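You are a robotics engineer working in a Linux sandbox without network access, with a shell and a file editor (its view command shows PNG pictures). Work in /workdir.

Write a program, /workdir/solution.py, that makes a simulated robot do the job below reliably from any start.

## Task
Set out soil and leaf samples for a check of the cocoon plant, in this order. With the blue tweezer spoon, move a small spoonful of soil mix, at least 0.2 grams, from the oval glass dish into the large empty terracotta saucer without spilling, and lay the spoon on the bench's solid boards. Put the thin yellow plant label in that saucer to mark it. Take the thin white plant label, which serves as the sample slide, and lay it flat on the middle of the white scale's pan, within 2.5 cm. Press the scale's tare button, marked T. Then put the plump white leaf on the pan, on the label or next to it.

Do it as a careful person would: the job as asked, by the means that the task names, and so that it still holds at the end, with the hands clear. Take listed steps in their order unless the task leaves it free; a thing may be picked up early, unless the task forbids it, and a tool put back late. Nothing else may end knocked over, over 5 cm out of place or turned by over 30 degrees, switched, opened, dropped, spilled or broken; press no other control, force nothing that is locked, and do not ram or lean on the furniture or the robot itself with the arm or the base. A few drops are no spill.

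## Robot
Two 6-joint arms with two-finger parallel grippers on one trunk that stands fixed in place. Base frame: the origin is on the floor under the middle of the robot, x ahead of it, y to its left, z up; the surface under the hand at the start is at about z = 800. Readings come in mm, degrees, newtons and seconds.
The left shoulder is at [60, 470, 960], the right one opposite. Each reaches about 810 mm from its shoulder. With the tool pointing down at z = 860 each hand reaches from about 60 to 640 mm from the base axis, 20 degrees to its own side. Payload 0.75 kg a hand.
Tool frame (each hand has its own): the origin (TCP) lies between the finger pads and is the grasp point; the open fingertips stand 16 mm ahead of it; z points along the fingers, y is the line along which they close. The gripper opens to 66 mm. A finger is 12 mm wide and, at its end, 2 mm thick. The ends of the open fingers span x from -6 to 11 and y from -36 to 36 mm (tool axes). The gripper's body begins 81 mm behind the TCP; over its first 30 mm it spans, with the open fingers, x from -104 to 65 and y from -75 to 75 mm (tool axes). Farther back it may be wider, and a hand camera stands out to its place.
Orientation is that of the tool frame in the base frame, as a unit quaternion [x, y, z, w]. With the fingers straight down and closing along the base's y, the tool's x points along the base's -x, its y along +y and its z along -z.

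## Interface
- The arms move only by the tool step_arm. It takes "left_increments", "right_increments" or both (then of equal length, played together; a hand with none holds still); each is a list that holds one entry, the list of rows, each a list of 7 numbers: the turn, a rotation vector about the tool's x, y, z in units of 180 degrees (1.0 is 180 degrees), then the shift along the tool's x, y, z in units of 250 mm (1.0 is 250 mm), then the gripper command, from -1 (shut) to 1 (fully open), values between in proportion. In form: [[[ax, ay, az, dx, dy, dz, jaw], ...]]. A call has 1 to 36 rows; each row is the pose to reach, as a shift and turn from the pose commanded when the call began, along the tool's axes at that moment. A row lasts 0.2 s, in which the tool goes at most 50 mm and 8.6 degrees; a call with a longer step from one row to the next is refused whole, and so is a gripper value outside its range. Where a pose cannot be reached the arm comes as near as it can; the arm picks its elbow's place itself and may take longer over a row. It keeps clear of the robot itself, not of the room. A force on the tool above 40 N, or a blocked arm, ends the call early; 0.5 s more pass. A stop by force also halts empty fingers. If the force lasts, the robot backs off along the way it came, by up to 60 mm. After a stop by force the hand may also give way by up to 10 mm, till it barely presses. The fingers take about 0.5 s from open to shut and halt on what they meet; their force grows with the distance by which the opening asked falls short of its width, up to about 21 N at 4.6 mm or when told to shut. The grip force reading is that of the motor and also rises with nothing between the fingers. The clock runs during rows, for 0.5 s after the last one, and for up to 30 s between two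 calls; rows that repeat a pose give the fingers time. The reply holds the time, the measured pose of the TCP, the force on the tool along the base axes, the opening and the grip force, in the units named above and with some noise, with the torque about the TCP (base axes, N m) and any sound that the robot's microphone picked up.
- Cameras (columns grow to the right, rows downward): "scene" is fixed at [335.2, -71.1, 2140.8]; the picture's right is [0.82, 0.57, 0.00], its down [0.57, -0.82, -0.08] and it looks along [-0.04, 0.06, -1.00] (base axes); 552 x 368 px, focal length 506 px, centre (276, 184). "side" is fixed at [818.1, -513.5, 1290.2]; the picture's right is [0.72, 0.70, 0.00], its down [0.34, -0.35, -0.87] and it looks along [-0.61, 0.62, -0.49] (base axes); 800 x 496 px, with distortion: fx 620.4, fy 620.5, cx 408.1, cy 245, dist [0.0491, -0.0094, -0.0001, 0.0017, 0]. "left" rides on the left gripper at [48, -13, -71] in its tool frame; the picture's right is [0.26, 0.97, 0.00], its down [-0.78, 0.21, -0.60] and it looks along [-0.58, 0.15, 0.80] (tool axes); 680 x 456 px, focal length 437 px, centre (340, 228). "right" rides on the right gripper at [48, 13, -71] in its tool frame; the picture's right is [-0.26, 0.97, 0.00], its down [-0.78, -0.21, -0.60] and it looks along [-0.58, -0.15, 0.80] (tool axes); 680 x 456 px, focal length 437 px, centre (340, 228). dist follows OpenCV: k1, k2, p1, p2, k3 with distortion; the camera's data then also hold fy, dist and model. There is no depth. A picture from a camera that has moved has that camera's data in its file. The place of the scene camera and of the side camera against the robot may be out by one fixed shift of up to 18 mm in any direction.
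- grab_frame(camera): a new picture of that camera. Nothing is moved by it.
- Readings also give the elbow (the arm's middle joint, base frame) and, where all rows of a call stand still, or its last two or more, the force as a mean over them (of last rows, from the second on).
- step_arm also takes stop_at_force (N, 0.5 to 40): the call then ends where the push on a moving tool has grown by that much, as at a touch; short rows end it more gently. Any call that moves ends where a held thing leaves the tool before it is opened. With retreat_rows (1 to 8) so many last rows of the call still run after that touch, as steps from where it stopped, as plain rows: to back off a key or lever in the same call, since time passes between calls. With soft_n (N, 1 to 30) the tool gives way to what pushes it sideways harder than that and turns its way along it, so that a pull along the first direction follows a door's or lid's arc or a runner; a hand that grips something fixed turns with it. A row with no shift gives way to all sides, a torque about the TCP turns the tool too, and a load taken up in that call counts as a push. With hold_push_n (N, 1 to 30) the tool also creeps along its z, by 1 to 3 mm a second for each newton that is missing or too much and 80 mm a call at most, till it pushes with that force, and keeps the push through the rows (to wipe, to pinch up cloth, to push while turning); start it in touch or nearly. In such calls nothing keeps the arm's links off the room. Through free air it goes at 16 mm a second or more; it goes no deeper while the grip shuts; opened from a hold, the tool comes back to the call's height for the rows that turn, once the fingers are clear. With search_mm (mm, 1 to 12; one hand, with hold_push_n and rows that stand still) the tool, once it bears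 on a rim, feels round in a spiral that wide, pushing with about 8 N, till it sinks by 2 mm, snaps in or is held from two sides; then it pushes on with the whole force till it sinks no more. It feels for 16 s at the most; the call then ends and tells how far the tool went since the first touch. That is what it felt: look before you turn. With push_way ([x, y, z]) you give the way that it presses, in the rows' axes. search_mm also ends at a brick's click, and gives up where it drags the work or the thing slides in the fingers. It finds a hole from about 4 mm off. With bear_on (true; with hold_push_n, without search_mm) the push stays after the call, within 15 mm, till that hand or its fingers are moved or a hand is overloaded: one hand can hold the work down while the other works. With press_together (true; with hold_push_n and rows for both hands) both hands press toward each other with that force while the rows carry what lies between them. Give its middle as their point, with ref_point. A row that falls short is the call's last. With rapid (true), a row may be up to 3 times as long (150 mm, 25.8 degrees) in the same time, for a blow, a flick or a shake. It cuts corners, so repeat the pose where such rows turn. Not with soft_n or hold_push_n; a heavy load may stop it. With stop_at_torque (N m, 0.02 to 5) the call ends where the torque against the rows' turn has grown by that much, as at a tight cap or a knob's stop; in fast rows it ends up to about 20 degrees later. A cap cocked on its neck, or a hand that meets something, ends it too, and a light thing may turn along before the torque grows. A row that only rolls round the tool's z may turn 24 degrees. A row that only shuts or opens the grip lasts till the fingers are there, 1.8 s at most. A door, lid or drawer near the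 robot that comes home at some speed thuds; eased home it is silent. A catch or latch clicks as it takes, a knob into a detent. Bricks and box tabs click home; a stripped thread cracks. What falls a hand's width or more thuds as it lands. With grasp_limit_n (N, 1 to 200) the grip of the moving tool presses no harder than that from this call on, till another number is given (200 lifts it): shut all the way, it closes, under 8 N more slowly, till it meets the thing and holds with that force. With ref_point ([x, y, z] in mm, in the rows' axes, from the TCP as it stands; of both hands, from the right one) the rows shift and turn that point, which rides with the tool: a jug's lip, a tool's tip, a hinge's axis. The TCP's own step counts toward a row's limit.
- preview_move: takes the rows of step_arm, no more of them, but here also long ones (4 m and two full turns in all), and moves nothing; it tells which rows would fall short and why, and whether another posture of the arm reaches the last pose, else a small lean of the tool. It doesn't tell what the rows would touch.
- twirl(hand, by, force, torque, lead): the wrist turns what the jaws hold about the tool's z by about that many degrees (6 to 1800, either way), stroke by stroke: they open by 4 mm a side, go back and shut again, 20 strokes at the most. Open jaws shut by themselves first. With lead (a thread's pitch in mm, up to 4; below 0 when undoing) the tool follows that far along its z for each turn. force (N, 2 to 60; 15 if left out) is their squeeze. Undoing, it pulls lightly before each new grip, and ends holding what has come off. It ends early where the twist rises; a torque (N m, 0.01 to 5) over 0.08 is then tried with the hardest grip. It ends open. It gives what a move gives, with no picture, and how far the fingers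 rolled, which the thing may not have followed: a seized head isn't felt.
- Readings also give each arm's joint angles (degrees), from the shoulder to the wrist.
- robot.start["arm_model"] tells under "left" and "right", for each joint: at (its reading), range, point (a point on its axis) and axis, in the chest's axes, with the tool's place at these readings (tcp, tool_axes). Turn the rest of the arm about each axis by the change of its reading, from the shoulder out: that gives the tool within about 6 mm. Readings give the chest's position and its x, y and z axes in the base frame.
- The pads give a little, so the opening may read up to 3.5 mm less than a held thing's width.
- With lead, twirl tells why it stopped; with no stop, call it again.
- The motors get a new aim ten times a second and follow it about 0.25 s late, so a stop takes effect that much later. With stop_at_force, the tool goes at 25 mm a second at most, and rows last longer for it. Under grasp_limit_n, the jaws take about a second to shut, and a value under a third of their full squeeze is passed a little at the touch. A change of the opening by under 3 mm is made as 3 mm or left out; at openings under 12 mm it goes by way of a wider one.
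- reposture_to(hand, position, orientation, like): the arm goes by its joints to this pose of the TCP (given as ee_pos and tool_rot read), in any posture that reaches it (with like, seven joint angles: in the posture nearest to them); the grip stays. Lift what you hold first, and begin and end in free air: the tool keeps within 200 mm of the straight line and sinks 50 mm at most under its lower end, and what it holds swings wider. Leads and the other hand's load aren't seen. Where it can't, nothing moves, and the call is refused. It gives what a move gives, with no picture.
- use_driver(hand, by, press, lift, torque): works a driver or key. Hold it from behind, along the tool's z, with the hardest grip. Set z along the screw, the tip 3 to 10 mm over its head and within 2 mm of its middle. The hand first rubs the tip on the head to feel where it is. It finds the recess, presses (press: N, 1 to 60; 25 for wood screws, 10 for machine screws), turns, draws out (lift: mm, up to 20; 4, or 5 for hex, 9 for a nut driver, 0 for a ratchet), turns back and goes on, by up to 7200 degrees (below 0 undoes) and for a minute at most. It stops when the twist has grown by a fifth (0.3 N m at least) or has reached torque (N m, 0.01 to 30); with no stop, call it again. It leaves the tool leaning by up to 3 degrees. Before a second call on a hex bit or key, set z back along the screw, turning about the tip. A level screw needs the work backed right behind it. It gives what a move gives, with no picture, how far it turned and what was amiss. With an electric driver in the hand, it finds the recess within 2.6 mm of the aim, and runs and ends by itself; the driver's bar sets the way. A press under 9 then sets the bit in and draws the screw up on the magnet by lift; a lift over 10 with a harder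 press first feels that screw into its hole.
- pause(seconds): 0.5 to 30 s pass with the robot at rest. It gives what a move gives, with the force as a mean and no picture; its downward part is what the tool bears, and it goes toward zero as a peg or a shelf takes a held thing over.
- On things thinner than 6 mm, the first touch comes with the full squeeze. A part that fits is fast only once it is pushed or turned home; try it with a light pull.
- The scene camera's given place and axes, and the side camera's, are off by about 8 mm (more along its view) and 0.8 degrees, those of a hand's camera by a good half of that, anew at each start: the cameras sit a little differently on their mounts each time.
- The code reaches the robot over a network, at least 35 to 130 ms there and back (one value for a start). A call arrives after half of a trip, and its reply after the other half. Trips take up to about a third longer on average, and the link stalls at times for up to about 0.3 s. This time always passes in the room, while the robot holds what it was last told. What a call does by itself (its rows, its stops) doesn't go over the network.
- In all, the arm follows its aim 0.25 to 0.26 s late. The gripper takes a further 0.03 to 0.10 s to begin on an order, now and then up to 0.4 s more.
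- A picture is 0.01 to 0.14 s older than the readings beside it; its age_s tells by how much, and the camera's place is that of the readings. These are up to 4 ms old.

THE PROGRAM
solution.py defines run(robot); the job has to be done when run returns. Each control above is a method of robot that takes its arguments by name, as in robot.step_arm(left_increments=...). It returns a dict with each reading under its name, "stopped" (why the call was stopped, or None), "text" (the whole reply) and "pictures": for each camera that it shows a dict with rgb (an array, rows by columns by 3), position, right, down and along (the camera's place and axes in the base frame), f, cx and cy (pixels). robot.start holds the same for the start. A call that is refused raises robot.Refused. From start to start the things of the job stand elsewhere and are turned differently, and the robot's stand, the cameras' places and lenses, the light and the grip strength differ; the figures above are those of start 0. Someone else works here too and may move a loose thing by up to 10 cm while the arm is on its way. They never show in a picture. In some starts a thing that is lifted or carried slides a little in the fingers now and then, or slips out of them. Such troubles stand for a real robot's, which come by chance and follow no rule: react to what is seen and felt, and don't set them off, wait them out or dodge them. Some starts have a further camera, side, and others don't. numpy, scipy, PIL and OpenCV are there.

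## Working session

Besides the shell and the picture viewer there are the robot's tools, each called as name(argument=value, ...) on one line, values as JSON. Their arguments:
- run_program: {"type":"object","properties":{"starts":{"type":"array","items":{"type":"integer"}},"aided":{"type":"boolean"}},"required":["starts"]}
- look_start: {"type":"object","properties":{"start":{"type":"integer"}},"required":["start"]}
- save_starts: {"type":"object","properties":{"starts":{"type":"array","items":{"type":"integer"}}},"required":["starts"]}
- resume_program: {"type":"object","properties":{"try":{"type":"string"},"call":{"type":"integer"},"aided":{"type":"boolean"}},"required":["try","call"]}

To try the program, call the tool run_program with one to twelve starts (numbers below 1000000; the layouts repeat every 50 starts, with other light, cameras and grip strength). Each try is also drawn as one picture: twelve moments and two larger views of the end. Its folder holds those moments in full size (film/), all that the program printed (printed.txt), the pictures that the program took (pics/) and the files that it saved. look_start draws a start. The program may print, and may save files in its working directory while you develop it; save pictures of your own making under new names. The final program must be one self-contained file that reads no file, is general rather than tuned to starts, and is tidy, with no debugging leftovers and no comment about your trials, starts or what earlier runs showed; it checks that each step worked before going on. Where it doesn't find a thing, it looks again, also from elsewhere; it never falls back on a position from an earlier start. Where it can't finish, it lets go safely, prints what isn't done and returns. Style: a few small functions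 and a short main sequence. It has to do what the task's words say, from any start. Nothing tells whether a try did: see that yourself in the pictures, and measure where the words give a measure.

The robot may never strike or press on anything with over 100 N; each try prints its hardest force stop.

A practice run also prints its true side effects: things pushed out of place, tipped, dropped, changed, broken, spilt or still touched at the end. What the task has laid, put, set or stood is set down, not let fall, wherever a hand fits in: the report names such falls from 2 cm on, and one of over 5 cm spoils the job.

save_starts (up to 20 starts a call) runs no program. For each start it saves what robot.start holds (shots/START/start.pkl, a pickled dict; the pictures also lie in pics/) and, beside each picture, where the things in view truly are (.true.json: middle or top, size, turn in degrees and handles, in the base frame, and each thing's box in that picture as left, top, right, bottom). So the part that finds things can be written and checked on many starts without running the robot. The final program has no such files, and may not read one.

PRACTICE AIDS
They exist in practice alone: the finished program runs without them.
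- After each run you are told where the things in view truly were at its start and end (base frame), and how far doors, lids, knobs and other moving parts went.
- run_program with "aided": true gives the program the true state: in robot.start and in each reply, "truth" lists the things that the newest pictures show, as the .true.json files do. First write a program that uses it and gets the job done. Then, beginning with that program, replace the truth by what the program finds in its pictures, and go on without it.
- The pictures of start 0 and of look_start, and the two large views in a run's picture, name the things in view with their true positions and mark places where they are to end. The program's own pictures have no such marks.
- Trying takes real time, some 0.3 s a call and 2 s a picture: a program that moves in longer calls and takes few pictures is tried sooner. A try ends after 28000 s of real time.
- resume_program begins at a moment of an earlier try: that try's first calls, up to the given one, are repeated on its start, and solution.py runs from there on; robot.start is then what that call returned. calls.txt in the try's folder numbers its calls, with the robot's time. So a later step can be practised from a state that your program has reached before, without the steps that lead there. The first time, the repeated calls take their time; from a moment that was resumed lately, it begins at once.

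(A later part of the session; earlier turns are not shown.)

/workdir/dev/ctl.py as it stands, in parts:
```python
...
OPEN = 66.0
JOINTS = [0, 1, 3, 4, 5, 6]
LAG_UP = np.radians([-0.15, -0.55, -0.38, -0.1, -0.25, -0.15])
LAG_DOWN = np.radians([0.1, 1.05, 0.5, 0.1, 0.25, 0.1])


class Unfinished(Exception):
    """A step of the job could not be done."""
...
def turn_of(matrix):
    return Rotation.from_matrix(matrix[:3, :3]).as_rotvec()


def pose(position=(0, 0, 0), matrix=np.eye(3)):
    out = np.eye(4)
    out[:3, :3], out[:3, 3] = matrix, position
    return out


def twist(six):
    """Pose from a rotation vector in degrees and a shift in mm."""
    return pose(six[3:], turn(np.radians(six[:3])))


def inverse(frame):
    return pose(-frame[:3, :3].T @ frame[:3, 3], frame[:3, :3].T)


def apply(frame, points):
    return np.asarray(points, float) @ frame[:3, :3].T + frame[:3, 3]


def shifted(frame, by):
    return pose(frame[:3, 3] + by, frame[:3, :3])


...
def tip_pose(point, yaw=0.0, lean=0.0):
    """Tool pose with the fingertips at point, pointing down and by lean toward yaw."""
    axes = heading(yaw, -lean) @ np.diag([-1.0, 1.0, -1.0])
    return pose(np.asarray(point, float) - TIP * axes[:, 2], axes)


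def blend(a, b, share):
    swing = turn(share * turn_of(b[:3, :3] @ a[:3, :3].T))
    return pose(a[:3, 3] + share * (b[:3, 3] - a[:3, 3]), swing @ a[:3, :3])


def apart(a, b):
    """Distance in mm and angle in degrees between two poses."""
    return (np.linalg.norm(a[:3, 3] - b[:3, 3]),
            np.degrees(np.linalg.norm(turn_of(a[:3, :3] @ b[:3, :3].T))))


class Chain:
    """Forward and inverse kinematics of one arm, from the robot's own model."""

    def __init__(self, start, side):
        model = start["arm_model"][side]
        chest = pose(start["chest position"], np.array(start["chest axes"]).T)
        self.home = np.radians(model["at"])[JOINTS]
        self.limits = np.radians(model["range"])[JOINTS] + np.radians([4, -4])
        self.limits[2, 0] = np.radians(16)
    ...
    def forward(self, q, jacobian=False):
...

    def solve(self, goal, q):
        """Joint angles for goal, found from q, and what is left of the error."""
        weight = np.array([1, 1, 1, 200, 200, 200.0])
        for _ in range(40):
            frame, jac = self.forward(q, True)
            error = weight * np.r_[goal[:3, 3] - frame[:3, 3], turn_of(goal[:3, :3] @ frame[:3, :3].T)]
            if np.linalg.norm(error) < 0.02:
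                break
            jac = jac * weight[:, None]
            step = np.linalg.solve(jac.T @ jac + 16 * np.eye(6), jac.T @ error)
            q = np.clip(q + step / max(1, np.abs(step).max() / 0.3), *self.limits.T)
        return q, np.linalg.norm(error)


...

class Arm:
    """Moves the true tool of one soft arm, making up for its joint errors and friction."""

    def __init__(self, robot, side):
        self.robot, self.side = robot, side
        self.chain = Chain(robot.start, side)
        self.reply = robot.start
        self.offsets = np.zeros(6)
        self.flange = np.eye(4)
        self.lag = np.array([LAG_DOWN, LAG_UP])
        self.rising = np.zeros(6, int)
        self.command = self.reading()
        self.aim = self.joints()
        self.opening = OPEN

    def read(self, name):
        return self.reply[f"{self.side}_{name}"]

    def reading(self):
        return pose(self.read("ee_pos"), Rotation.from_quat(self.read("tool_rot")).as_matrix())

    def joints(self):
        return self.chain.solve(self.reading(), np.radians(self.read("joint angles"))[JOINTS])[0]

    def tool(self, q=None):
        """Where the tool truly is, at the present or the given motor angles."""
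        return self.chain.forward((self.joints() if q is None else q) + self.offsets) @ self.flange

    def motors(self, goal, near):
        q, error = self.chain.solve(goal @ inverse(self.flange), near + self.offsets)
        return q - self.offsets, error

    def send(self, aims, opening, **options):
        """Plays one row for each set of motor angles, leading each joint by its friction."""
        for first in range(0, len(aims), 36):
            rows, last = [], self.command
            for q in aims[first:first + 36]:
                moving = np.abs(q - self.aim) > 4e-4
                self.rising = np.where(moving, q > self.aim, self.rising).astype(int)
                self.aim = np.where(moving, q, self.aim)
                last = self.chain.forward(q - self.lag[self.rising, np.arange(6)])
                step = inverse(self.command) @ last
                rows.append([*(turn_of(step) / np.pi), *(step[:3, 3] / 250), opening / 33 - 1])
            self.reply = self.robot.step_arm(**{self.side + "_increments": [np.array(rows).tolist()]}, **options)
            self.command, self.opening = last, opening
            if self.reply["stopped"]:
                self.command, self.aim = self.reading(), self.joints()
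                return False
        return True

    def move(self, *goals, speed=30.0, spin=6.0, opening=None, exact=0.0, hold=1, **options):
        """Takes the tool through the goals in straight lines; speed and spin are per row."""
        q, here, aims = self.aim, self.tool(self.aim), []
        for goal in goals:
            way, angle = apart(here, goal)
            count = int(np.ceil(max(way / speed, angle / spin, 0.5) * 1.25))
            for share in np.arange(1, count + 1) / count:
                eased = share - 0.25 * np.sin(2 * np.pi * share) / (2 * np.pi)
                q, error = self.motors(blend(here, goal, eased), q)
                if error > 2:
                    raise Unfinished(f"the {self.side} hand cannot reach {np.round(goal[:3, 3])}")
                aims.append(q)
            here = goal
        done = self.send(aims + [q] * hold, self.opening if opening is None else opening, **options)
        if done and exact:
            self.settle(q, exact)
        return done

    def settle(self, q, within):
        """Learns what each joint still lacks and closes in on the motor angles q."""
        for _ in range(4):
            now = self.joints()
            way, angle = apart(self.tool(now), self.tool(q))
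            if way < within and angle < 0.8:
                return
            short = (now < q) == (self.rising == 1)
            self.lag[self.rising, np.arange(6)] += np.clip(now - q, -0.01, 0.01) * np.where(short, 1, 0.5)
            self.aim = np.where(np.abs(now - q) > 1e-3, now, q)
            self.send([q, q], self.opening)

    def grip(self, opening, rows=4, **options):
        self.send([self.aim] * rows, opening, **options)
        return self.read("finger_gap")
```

View /workdir/view/m1.png

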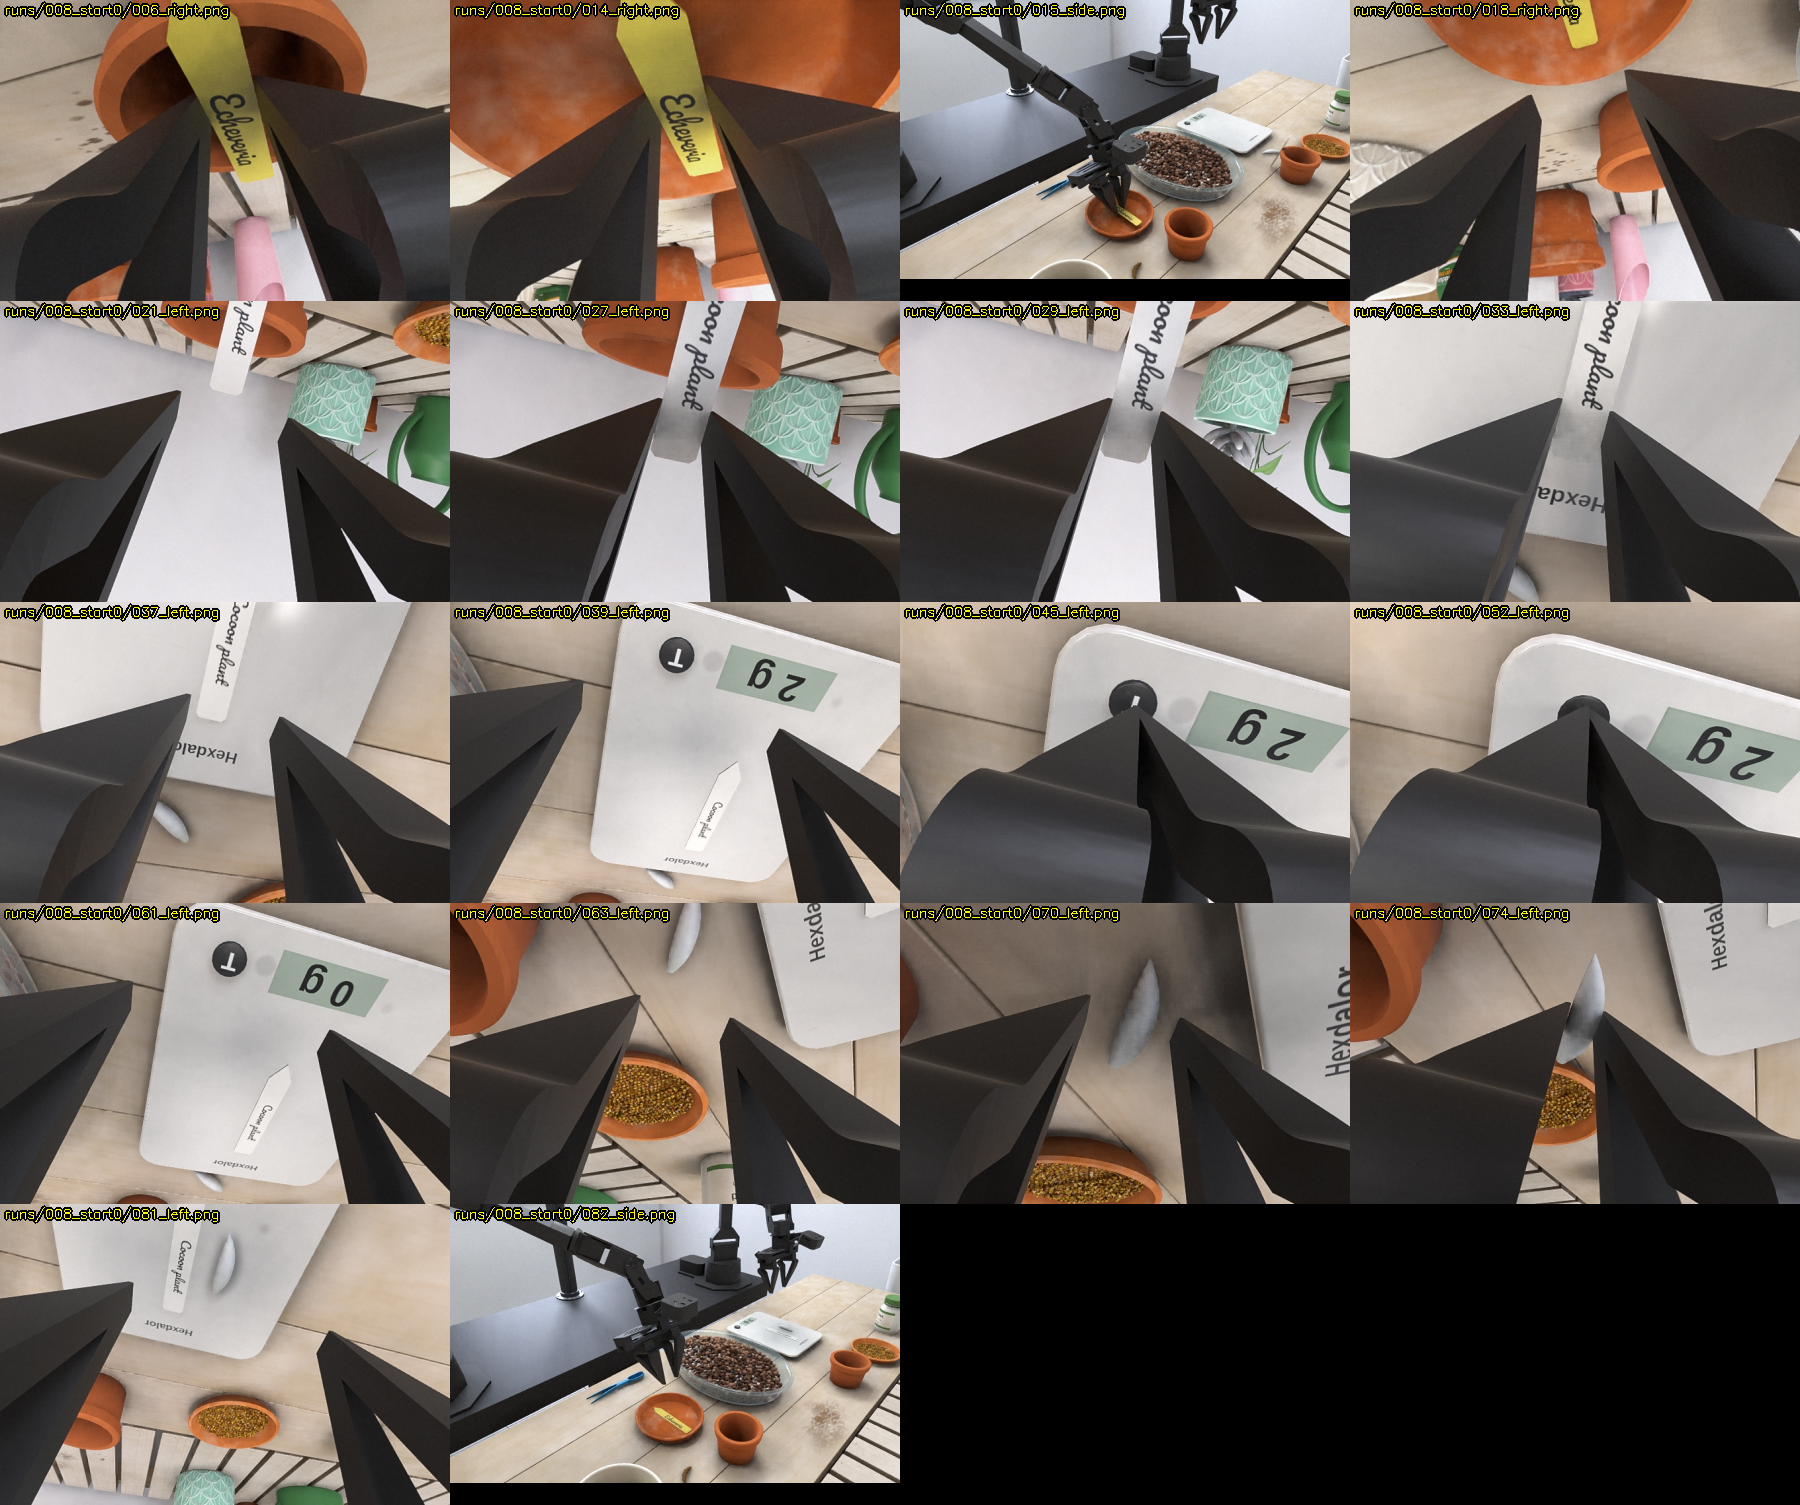

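```bash
cd /workdir
cat > dev/an5.py <<'E'
exec(open('dev/ctl.py').read())
import pickle
np.set_printoptions(precision=2,suppress=True,linewidth=200)
A=[[] for j in range(6)]
for run in ('runs/005_start0','runs/005_start6'):
    st,out=pickle.load(open(run+'/cal.pkl','rb'))
    for side in('right','left'):
        K=Chain(st,side); K.limits[2,0]=0; prev=K.home; loc=[[] for j in range(6)]
        # the first command was taken for the first reading; undo that
        T0=pose(st[side+'_ee_pos'],Rotation.from_quat(st[side+'_tool_rot']).as_matrix()); T1=pose(T0[:3,3],np.diag([-1.,1,-1]))
        for rec in out:
            if rec['side']!=side: continue
            r=rec['r']; qm=np.radians(r[side+'_joint angles'])[JOINTS]
            C=T1@inverse(T0)@pose(*rec['cmd']); qc,_=K.solve(C,qm); qb,_=K.solve(blend(C,K.forward(prev),.15),qc); prev=qc
            T,J=K.forward(qm,True); com=T[:3,3]-120*T[:3,2]
            tau=np.array([np.cross(J[3:,j],com-T[:3,3])[2]+J[2,j] for j in range(6)])/400
            for j in range(6):
                s=np.degrees(qc-qb)[j]
                if abs(s)>.4: loc[j].append([1,tau[j],np.sign(s),np.sign(s)*abs(tau[j]),np.degrees(qm-qc)[j]])
        for j in (1,2):
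            a=np.array(loc[j]); x=np.linalg.lstsq(a[:,[1,2,3]],a[:,4],rcond=None)[0]; print(run,side,j,x,(a[:,[1,2,3]]@x-a[:,4]).std().round(2))
        for j in range(6): A[j]+=loc[j]
for j in range(6):
    a=np.array(A[j]); x=np.linalg.solve(a[:,:4].T@a[:,:4]+.05*np.eye(4),a[:,:4].T@a[:,4]); print(j,'[1,tau,s,s|tau|]',x,(a[:,:4]@x-a[:,4]).std().round(2),'tau',a[:,1].min().round(2),a[:,1].max().round(2))
E
python3 dev/an5.py
```

```text
runs/005_start0 right 1 [-0.6   0.24 -1.13] 0.26
runs/005_start0 right 2 [ 0.68  0.09 -0.77] 0.29
runs/005_start0 left 1 [-0.64 -0.38 -0.52] 0.34
runs/005_start0 left 2 [ 0.35  3.56 -5.4 ] 0.25
runs/005_start6 right 1 [-0.81 -0.01 -0.96] 0.26
runs/005_start6 right 2 [ 0.58  1.33 -2.53] 0.3
runs/005_start6 left 1 [-0.77 -0.29 -0.47] 0.36
runs/005_start6 left 2 [ 0.95  5.63 -7.87] 0.42
0 [1,tau,s,s|tau|] [-0.06  0.   -0.13  0.  ] 0.15 tau 0.0 0.0
1 [1,tau,s,s|tau|] [-0.76 -1.47 -0.02 -0.94] 0.31 tau -1.37 -0.57
2 [1,tau,s,s|tau|] [-0.37  0.13  0.71 -1.51] 0.39 tau -0.8 -0.65
3 [1,tau,s,s|tau|] [ 0.12  0.02 -0.18 -0.52] 0.17 tau -0.09 0.09
4 [1,tau,s,s|tau|] [ 0.82  1.23 -0.33  2.6 ] 0.41 tau -0.07 0.08
5 [1,tau,s,s|tau|] [-0.13  0.01 -0.25 -0.01] 0.29 tau -0.0 0.0
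```

```bash
cd /workdir; python3 - <<'E'
s=open('dev/ctl.py').read()
a=s.index('class Arm:')
s=s[:a]+'''class Arm:
    """Moves the true tool of one soft arm, making up for its joint errors and friction."""

    def __init__(self, robot, side):
        self.robot, self.side = robot, side
        self.chain = Chain(robot.start, side)
        self.reply = robot.start
        self.errors = np.zeros(len(ERROR_SPREAD))
        self.mount = camera_mount(side)
        self.learned = np.zeros((2, 6))
        self.direction = np.zeros(6)
        self.opening = OPEN
        self.aim = self.joints()
        self.command = self.reading()
        self.anchor()

    def read(self, name):
        return self.reply[f"{self.side}_{name}"]

    def reading(self):
        return pose(self.read("ee_pos"), Rotation.from_quat(self.read("tool_rot")).as_matrix())

    def joints(self):
        return self.chain.solve(self.reading(), np.radians(self.read("joint angles"))[JOINTS])[0]

    def anchor(self):
        """Makes the commanded pose known exactly by commanding an absolute one."""
        self.command = shifted(self.reading(), [0, 0, 5])
        self.reply = self.robot.reposture_to(
            hand=self.side, position=self.command[:3, 3].tolist(), like=self.read("joint angles"),
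            orientation=Rotation.from_matrix(self.command[:3, :3]).as_quat().tolist())
        self.aim, self.direction = self.joints(), np.zeros(6)

    def bend(self, q, errors):
        """How far the links truly stand from the motor angles q."""
        return np.radians(errors[:6] + errors[12:18] * self.chain.load(q))

    def camera(self, q, errors=None):
        errors = self.errors if errors is None else errors
        links = self.chain.forward(q + self.bend(q, errors))
        return shifted(links, [0, 0, errors[18]]) @ twist(errors[6:12]) @ camera_mount(self.side)

    def tool(self, q=None):
        """Where the tool truly is, at the present or the given motor angles."""
        return self.camera(self.joints() if q is None else q) @ inverse(self.mount)

    def motors(self, goal, near):
        """Motor angles that bring the true tool to goal, and by how much they miss it."""
        links = goal @ self.mount @ inverse(twist(self.errors[6:12]) @ camera_mount(self.side))
        q, error = self.chain.solve(shifted(links, [0, 0, -self.errors[18]]), near)
        return q - self.bend(q, self.errors), error

    def lag(self, q):
        """How far the joints stay from their command while moving as they now do."""
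        load = -self.chain.load(q)[1]
        up, down = np.radians(LAG_UP + load * LAG_UP_LOADED), np.radians(LAG_DOWN + load * LAG_DOWN_LOADED)
        share = (self.direction + 1) / 2
        return share * (up + self.learned[1]) + (1 - share) * (down + self.learned[0])

    def send(self, aims, opening, **options):
        """Plays one row for each set of motor angles, leading each joint by its friction."""
        for first in range(0, len(aims), 36):
            rows, last = [], self.command
            for q in aims[first:first + 36]:
                moving = np.abs(q - self.aim) > 5e-4
                self.direction = np.where(moving, np.sign(q - self.aim), self.direction)
                self.aim = np.where(moving, q, self.aim)
                last = self.chain.forward(q - self.lag(q))
                step = inverse(self.command) @ last
                rows.append([*(turn_of(step) / np.pi), *(step[:3, 3] / 250), opening / 33 - 1])
            self.reply = self.robot.step_arm(**{self.side + "_increments": [np.array(rows).tolist()]}, **options)
            self.command, self.opening = last, opening
            LOG.append((self.side, self.chain.solve(last, q)[0], self.joints(), q, self.direction.copy(), self.chain.load(q), len(rows), self.reply["time"]))
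            if self.reply["stopped"]:
                print(self.reply["stopped"])
                self.command, self.aim = self.reading(), self.joints()
                return False
        return True

    def plan(self, goals, speed, spin):
        """Motor angles, row by row, for straight lines through the goals."""
        q, here, aims = self.aim, self.tool(self.aim), []
        for goal in goals:
            way, angle = apart(here, goal)
            count = int(np.ceil(max(way / speed, angle / spin, 0.5) * 1.4))
            for share in np.arange(1, count + 1) / count:
                eased = share - 0.4 * np.sin(2 * np.pi * share) / (2 * np.pi)
                q, error = self.motors(blend(here, goal, eased), q)
                if error > 2:
                    raise Unfinished(f"the {self.side} hand cannot reach {np.round(goal[:3, 3])}")
                aims.append(q)
            here = goal
        return aims

    def move(self, *goals, speed=32.0, spin=6.0, opening=None, exact=0.0, hold=1, **options):
        """Takes the tool through the goals; speed and spin are the most per row."""
        aims = self.plan(goals, speed, spin)
        done = self.send(aims + aims[-1:] * hold, self.opening if opening is None else opening, **options)
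        if done and exact:
            self.settle(aims[-1], exact)
        return done

    def settle(self, q, within):
        """Learns what each joint still lacks and closes in on the motor angles q."""
        for _ in range(4):
            now = self.joints()
            way, angle = apart(self.tool(now), self.tool(q))
            if way < within and angle < 1.0:
                return
            self.learned[(self.direction > 0).astype(int), np.arange(6)] += 0.7 * np.clip(now - q, -0.015, 0.015)
            self.aim = np.where(np.abs(now - q) > 2e-3, now, q)
            self.send([q, q], self.opening)

    def grip(self, opening, rows=4, **options):
        """Works the fingers with the joints resting in the middle of their friction."""
        self.aim, self.direction = self.joints(), np.zeros(6)
        self.send([self.aim] * rows, opening, **options)
        return self.read("finger_gap")

    def look(self):
        rgb = self.robot.grab_frame(camera=self.side)
        LOOKS.append(dict(side=self.side, q=self.joints(), pic=rgb["pictures"][self.side], truth=rgb.get("truth")))
        return rgb

    def view_pose(self, point, distance, yaw, lean, pixel=(340, 140)):
        """Tool pose from which the camera shows point at that pixel."""
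        frame = tip_pose([0, 0, 0], yaw, lean)
        ray = np.r_[(np.array(pixel) - CENTRE) / FOCAL, 1]
        return shifted(frame, point - apply(frame @ self.mount, distance * ray / np.linalg.norm(ray)))
'''
s=s.replace('''LAG_UP = np.radians([-0.15, -0.55, -0.38, -0.1, -0.25, -0.15])
LAG_DOWN = np.radians([0.1, 1.05, 0.5, 0.1, 0.25, 0.1])
''','''LAG_UP = np.array([-0.15, -0.5, -0.45, -0.15, -0.25, -0.2])
LAG_DOWN = np.array([0.12, -0.1, 0.45, 0.15, 0.25, 0.2])
LAG_UP_LOADED = np.array([0, 0.0, 0, 0, 0, 0])
LAG_DOWN_LOADED = np.array([0, 1.4, 0, 0, 0, 0])
FOCAL, CENTRE = 436.6, np.array([339.5, 227.5])
ERROR_SPREAD = np.array([1, 1, 1, 3, 2, 3] + [1, 1, 2.5, 6, 6, 8] + [0.01, 0.5, 0.5, 2, 2, 0.01] + [3])
LOG, LOOKS = [], []
''')
s=s.replace('''class Chain:''','''def camera_mount(side):
    """The hand camera's nominal pose in the tool frame."""
    s = 1 if side == "right" else -1
    axes = [[-0.256 * s, 0.967, 0], [-0.775, -0.205 * s, -0.597], [-0.577, -0.153 * s, 0.802]]
    return pose([48, 12.75 * s, -70.8], Rotation.from_matrix(np.transpose(axes)).as_matrix())


class Chain:''')
s=s.replace('''    def solve(self, goal, q):''','''    def load(self, q):
        """Lever of the hand's weight about each joint, in units of 400 mm."""
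        frame, jac = self.forward(q, True)
        return (jac[2] + np.cross(jac[3:].T, -120 * frame[:3, 2])[:, 2]) / 400

    def solve(self, goal, q):''')
open('dev/ctl.py','w').write(s)
E
cat > dev/e5.py <<'E'
import pickle
SURVEY = [(430, 240, 420, 0, -15), (320, 270, 340, 40, -15), (400, 30, 400, 50, 0), (560, 200, 360, 20, 20),
          (450, 250, 300, 80, 20), (330, 280, 300, 115, 5), (450, 330, 330, 45, -10), (570, 330, 330, -30, 10), (600, 220, 290, 0, 28), (450, 220, 280, -40, -15)]
def run(robot):
    R=Arm(robot,'right'); L=Arm(robot,'left')
    L.move(tip_pose([300,380,1060]))
    for A,s in((R,-1),(L,1)):
        for x,y,d,yaw,lean in SURVEY:
            A.move(A.view_pose([x,s*y,800],d,-s*yaw,lean)); A.look()
        A.move(tip_pose([300,s*380,1060]))
    pickle.dump((robot.start,LOOKS,LOG),open('survey.pkl','wb'))
E
cat > dev/fake.py <<'E'
import pickle
class Fake:
    def __init__(s,start): s.start=start
    def reposture_to(s,**k): return s.start
def load_start(n): return pickle.load(open(f'shots/{n}/start.pkl','rb'))
np.set_printoptions(precision=1,suppress=True,linewidth=200)
E
python3 - <<'E'
exec(open('dev/ctl.py').read()); exec(open('dev/e5.py').read()); exec(open('dev/fake.py').read())
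A=Arm(Fake(load_start(0)),'right'); s=-1
for x,y,d,yaw,lean in SURVEY:
    T=A.view_pose([x,s*y,800],d,-s*yaw,lean); a=A.plan([T],32,6); A.aim=a[-1]; print(T[:3,3],np.degrees(a[-1]).astype(int),len(a), np.degrees(np.abs(np.diff(a,axis=0)).max()).round())
E
cat dev/ctl.py dev/e5.py > solution.py
```

```text
Traceback (most recent call last):
  File "<stdin>", line 4, in <module>
  File "<string>", line 223, in plan
Unfinished: the right hand cannot reach [ 388. -207. 1131.]
```

```bash
cd /workdir; python3 - <<'E'
exec(open('dev/ctl.py').read()); exec(open('dev/e5.py').read()); exec(open('dev/fake.py').read())
A=Arm(Fake(load_start(0)),'right'); s=-1
SURVEY = [(400, 260, 380, 0, -10), (320, 270, 340, 40, -10), (400, 30, 380, 50, 5), (560, 200, 360, 20, 20),
          (450, 250, 300, 80, 20), (330, 280, 300, 110, 10), (450, 330, 330, 45, -8), (570, 330, 330, -25, 10), (600, 220, 290, 0, 28), (430, 250, 280, -35, -10)]
for x,y,d,yaw,lean in SURVEY:
    T=A.view_pose([x,s*y,800],d,-s*yaw,lean)
    try: a=A.plan([T],32,6); A.aim=a[-1]; print(T[:3,3],np.degrees(a[-1]).astype(int),len(a), np.degrees(np.abs(np.diff(a,axis=0)).max()).round())
    except Exception as e: print(e)
E
```

```text
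[ 339.7 -231.5 1087.5] [ 37   7  76   6 104  38] 7 3.0
[ 266.  -283.8 1049. ] [ 41  -8 102   0  96   1] 10 5.0
[ 292.9 -113.3 1062.1] [57  9 77  0 88  7] 8 4.0
[ 380.  -237.5 1004.7] [ 39  -3 107  -7  57  22] 8 5.0
[ 406.2 -384.5  962.2] [  3   0 112  21  65 -85] 14 12.0
[ 348.9 -390.   984.1] [   8   -8  114   10   75 -103] 8 3.0
[ 394.  -353.3 1037.6] [ 21   3  89  -3  93 -23] 16 7.0
[ 464.9 -255.5 1008.6] [31 15 79 -8 79 57] 17 7.0
[ 446.6 -201.3  935.1] [ 42  13 102 -25  46  57] 8 6.0
[ 411.3 -215.3  991.3] [31 17 79  9 86 65] 12 5.0
```

```bash
cd /workdir; python3 - <<'E'
s=open('dev/e5.py').read()
a=s.index('SURVEY'); b=s.index('def run')
s=s[:a]+'''SURVEY = [(400, 260, 380, 0, -10), (320, 270, 340, 40, -10), (400, 30, 380, 50, 5), (560, 200, 360, 20, 20),
          (450, 250, 300, 80, 20), (330, 280, 300, 110, 10), (450, 330, 330, 45, -8), (570, 330, 330, -25, 10), (600, 220, 290, 0, 28), (430, 250, 280, -35, -10)]
'''+s[b:]
open('dev/e5.py','w').write(s)
E
cat dev/ctl.py dev/e5.py > solution.py
```

```text
(no output)
```

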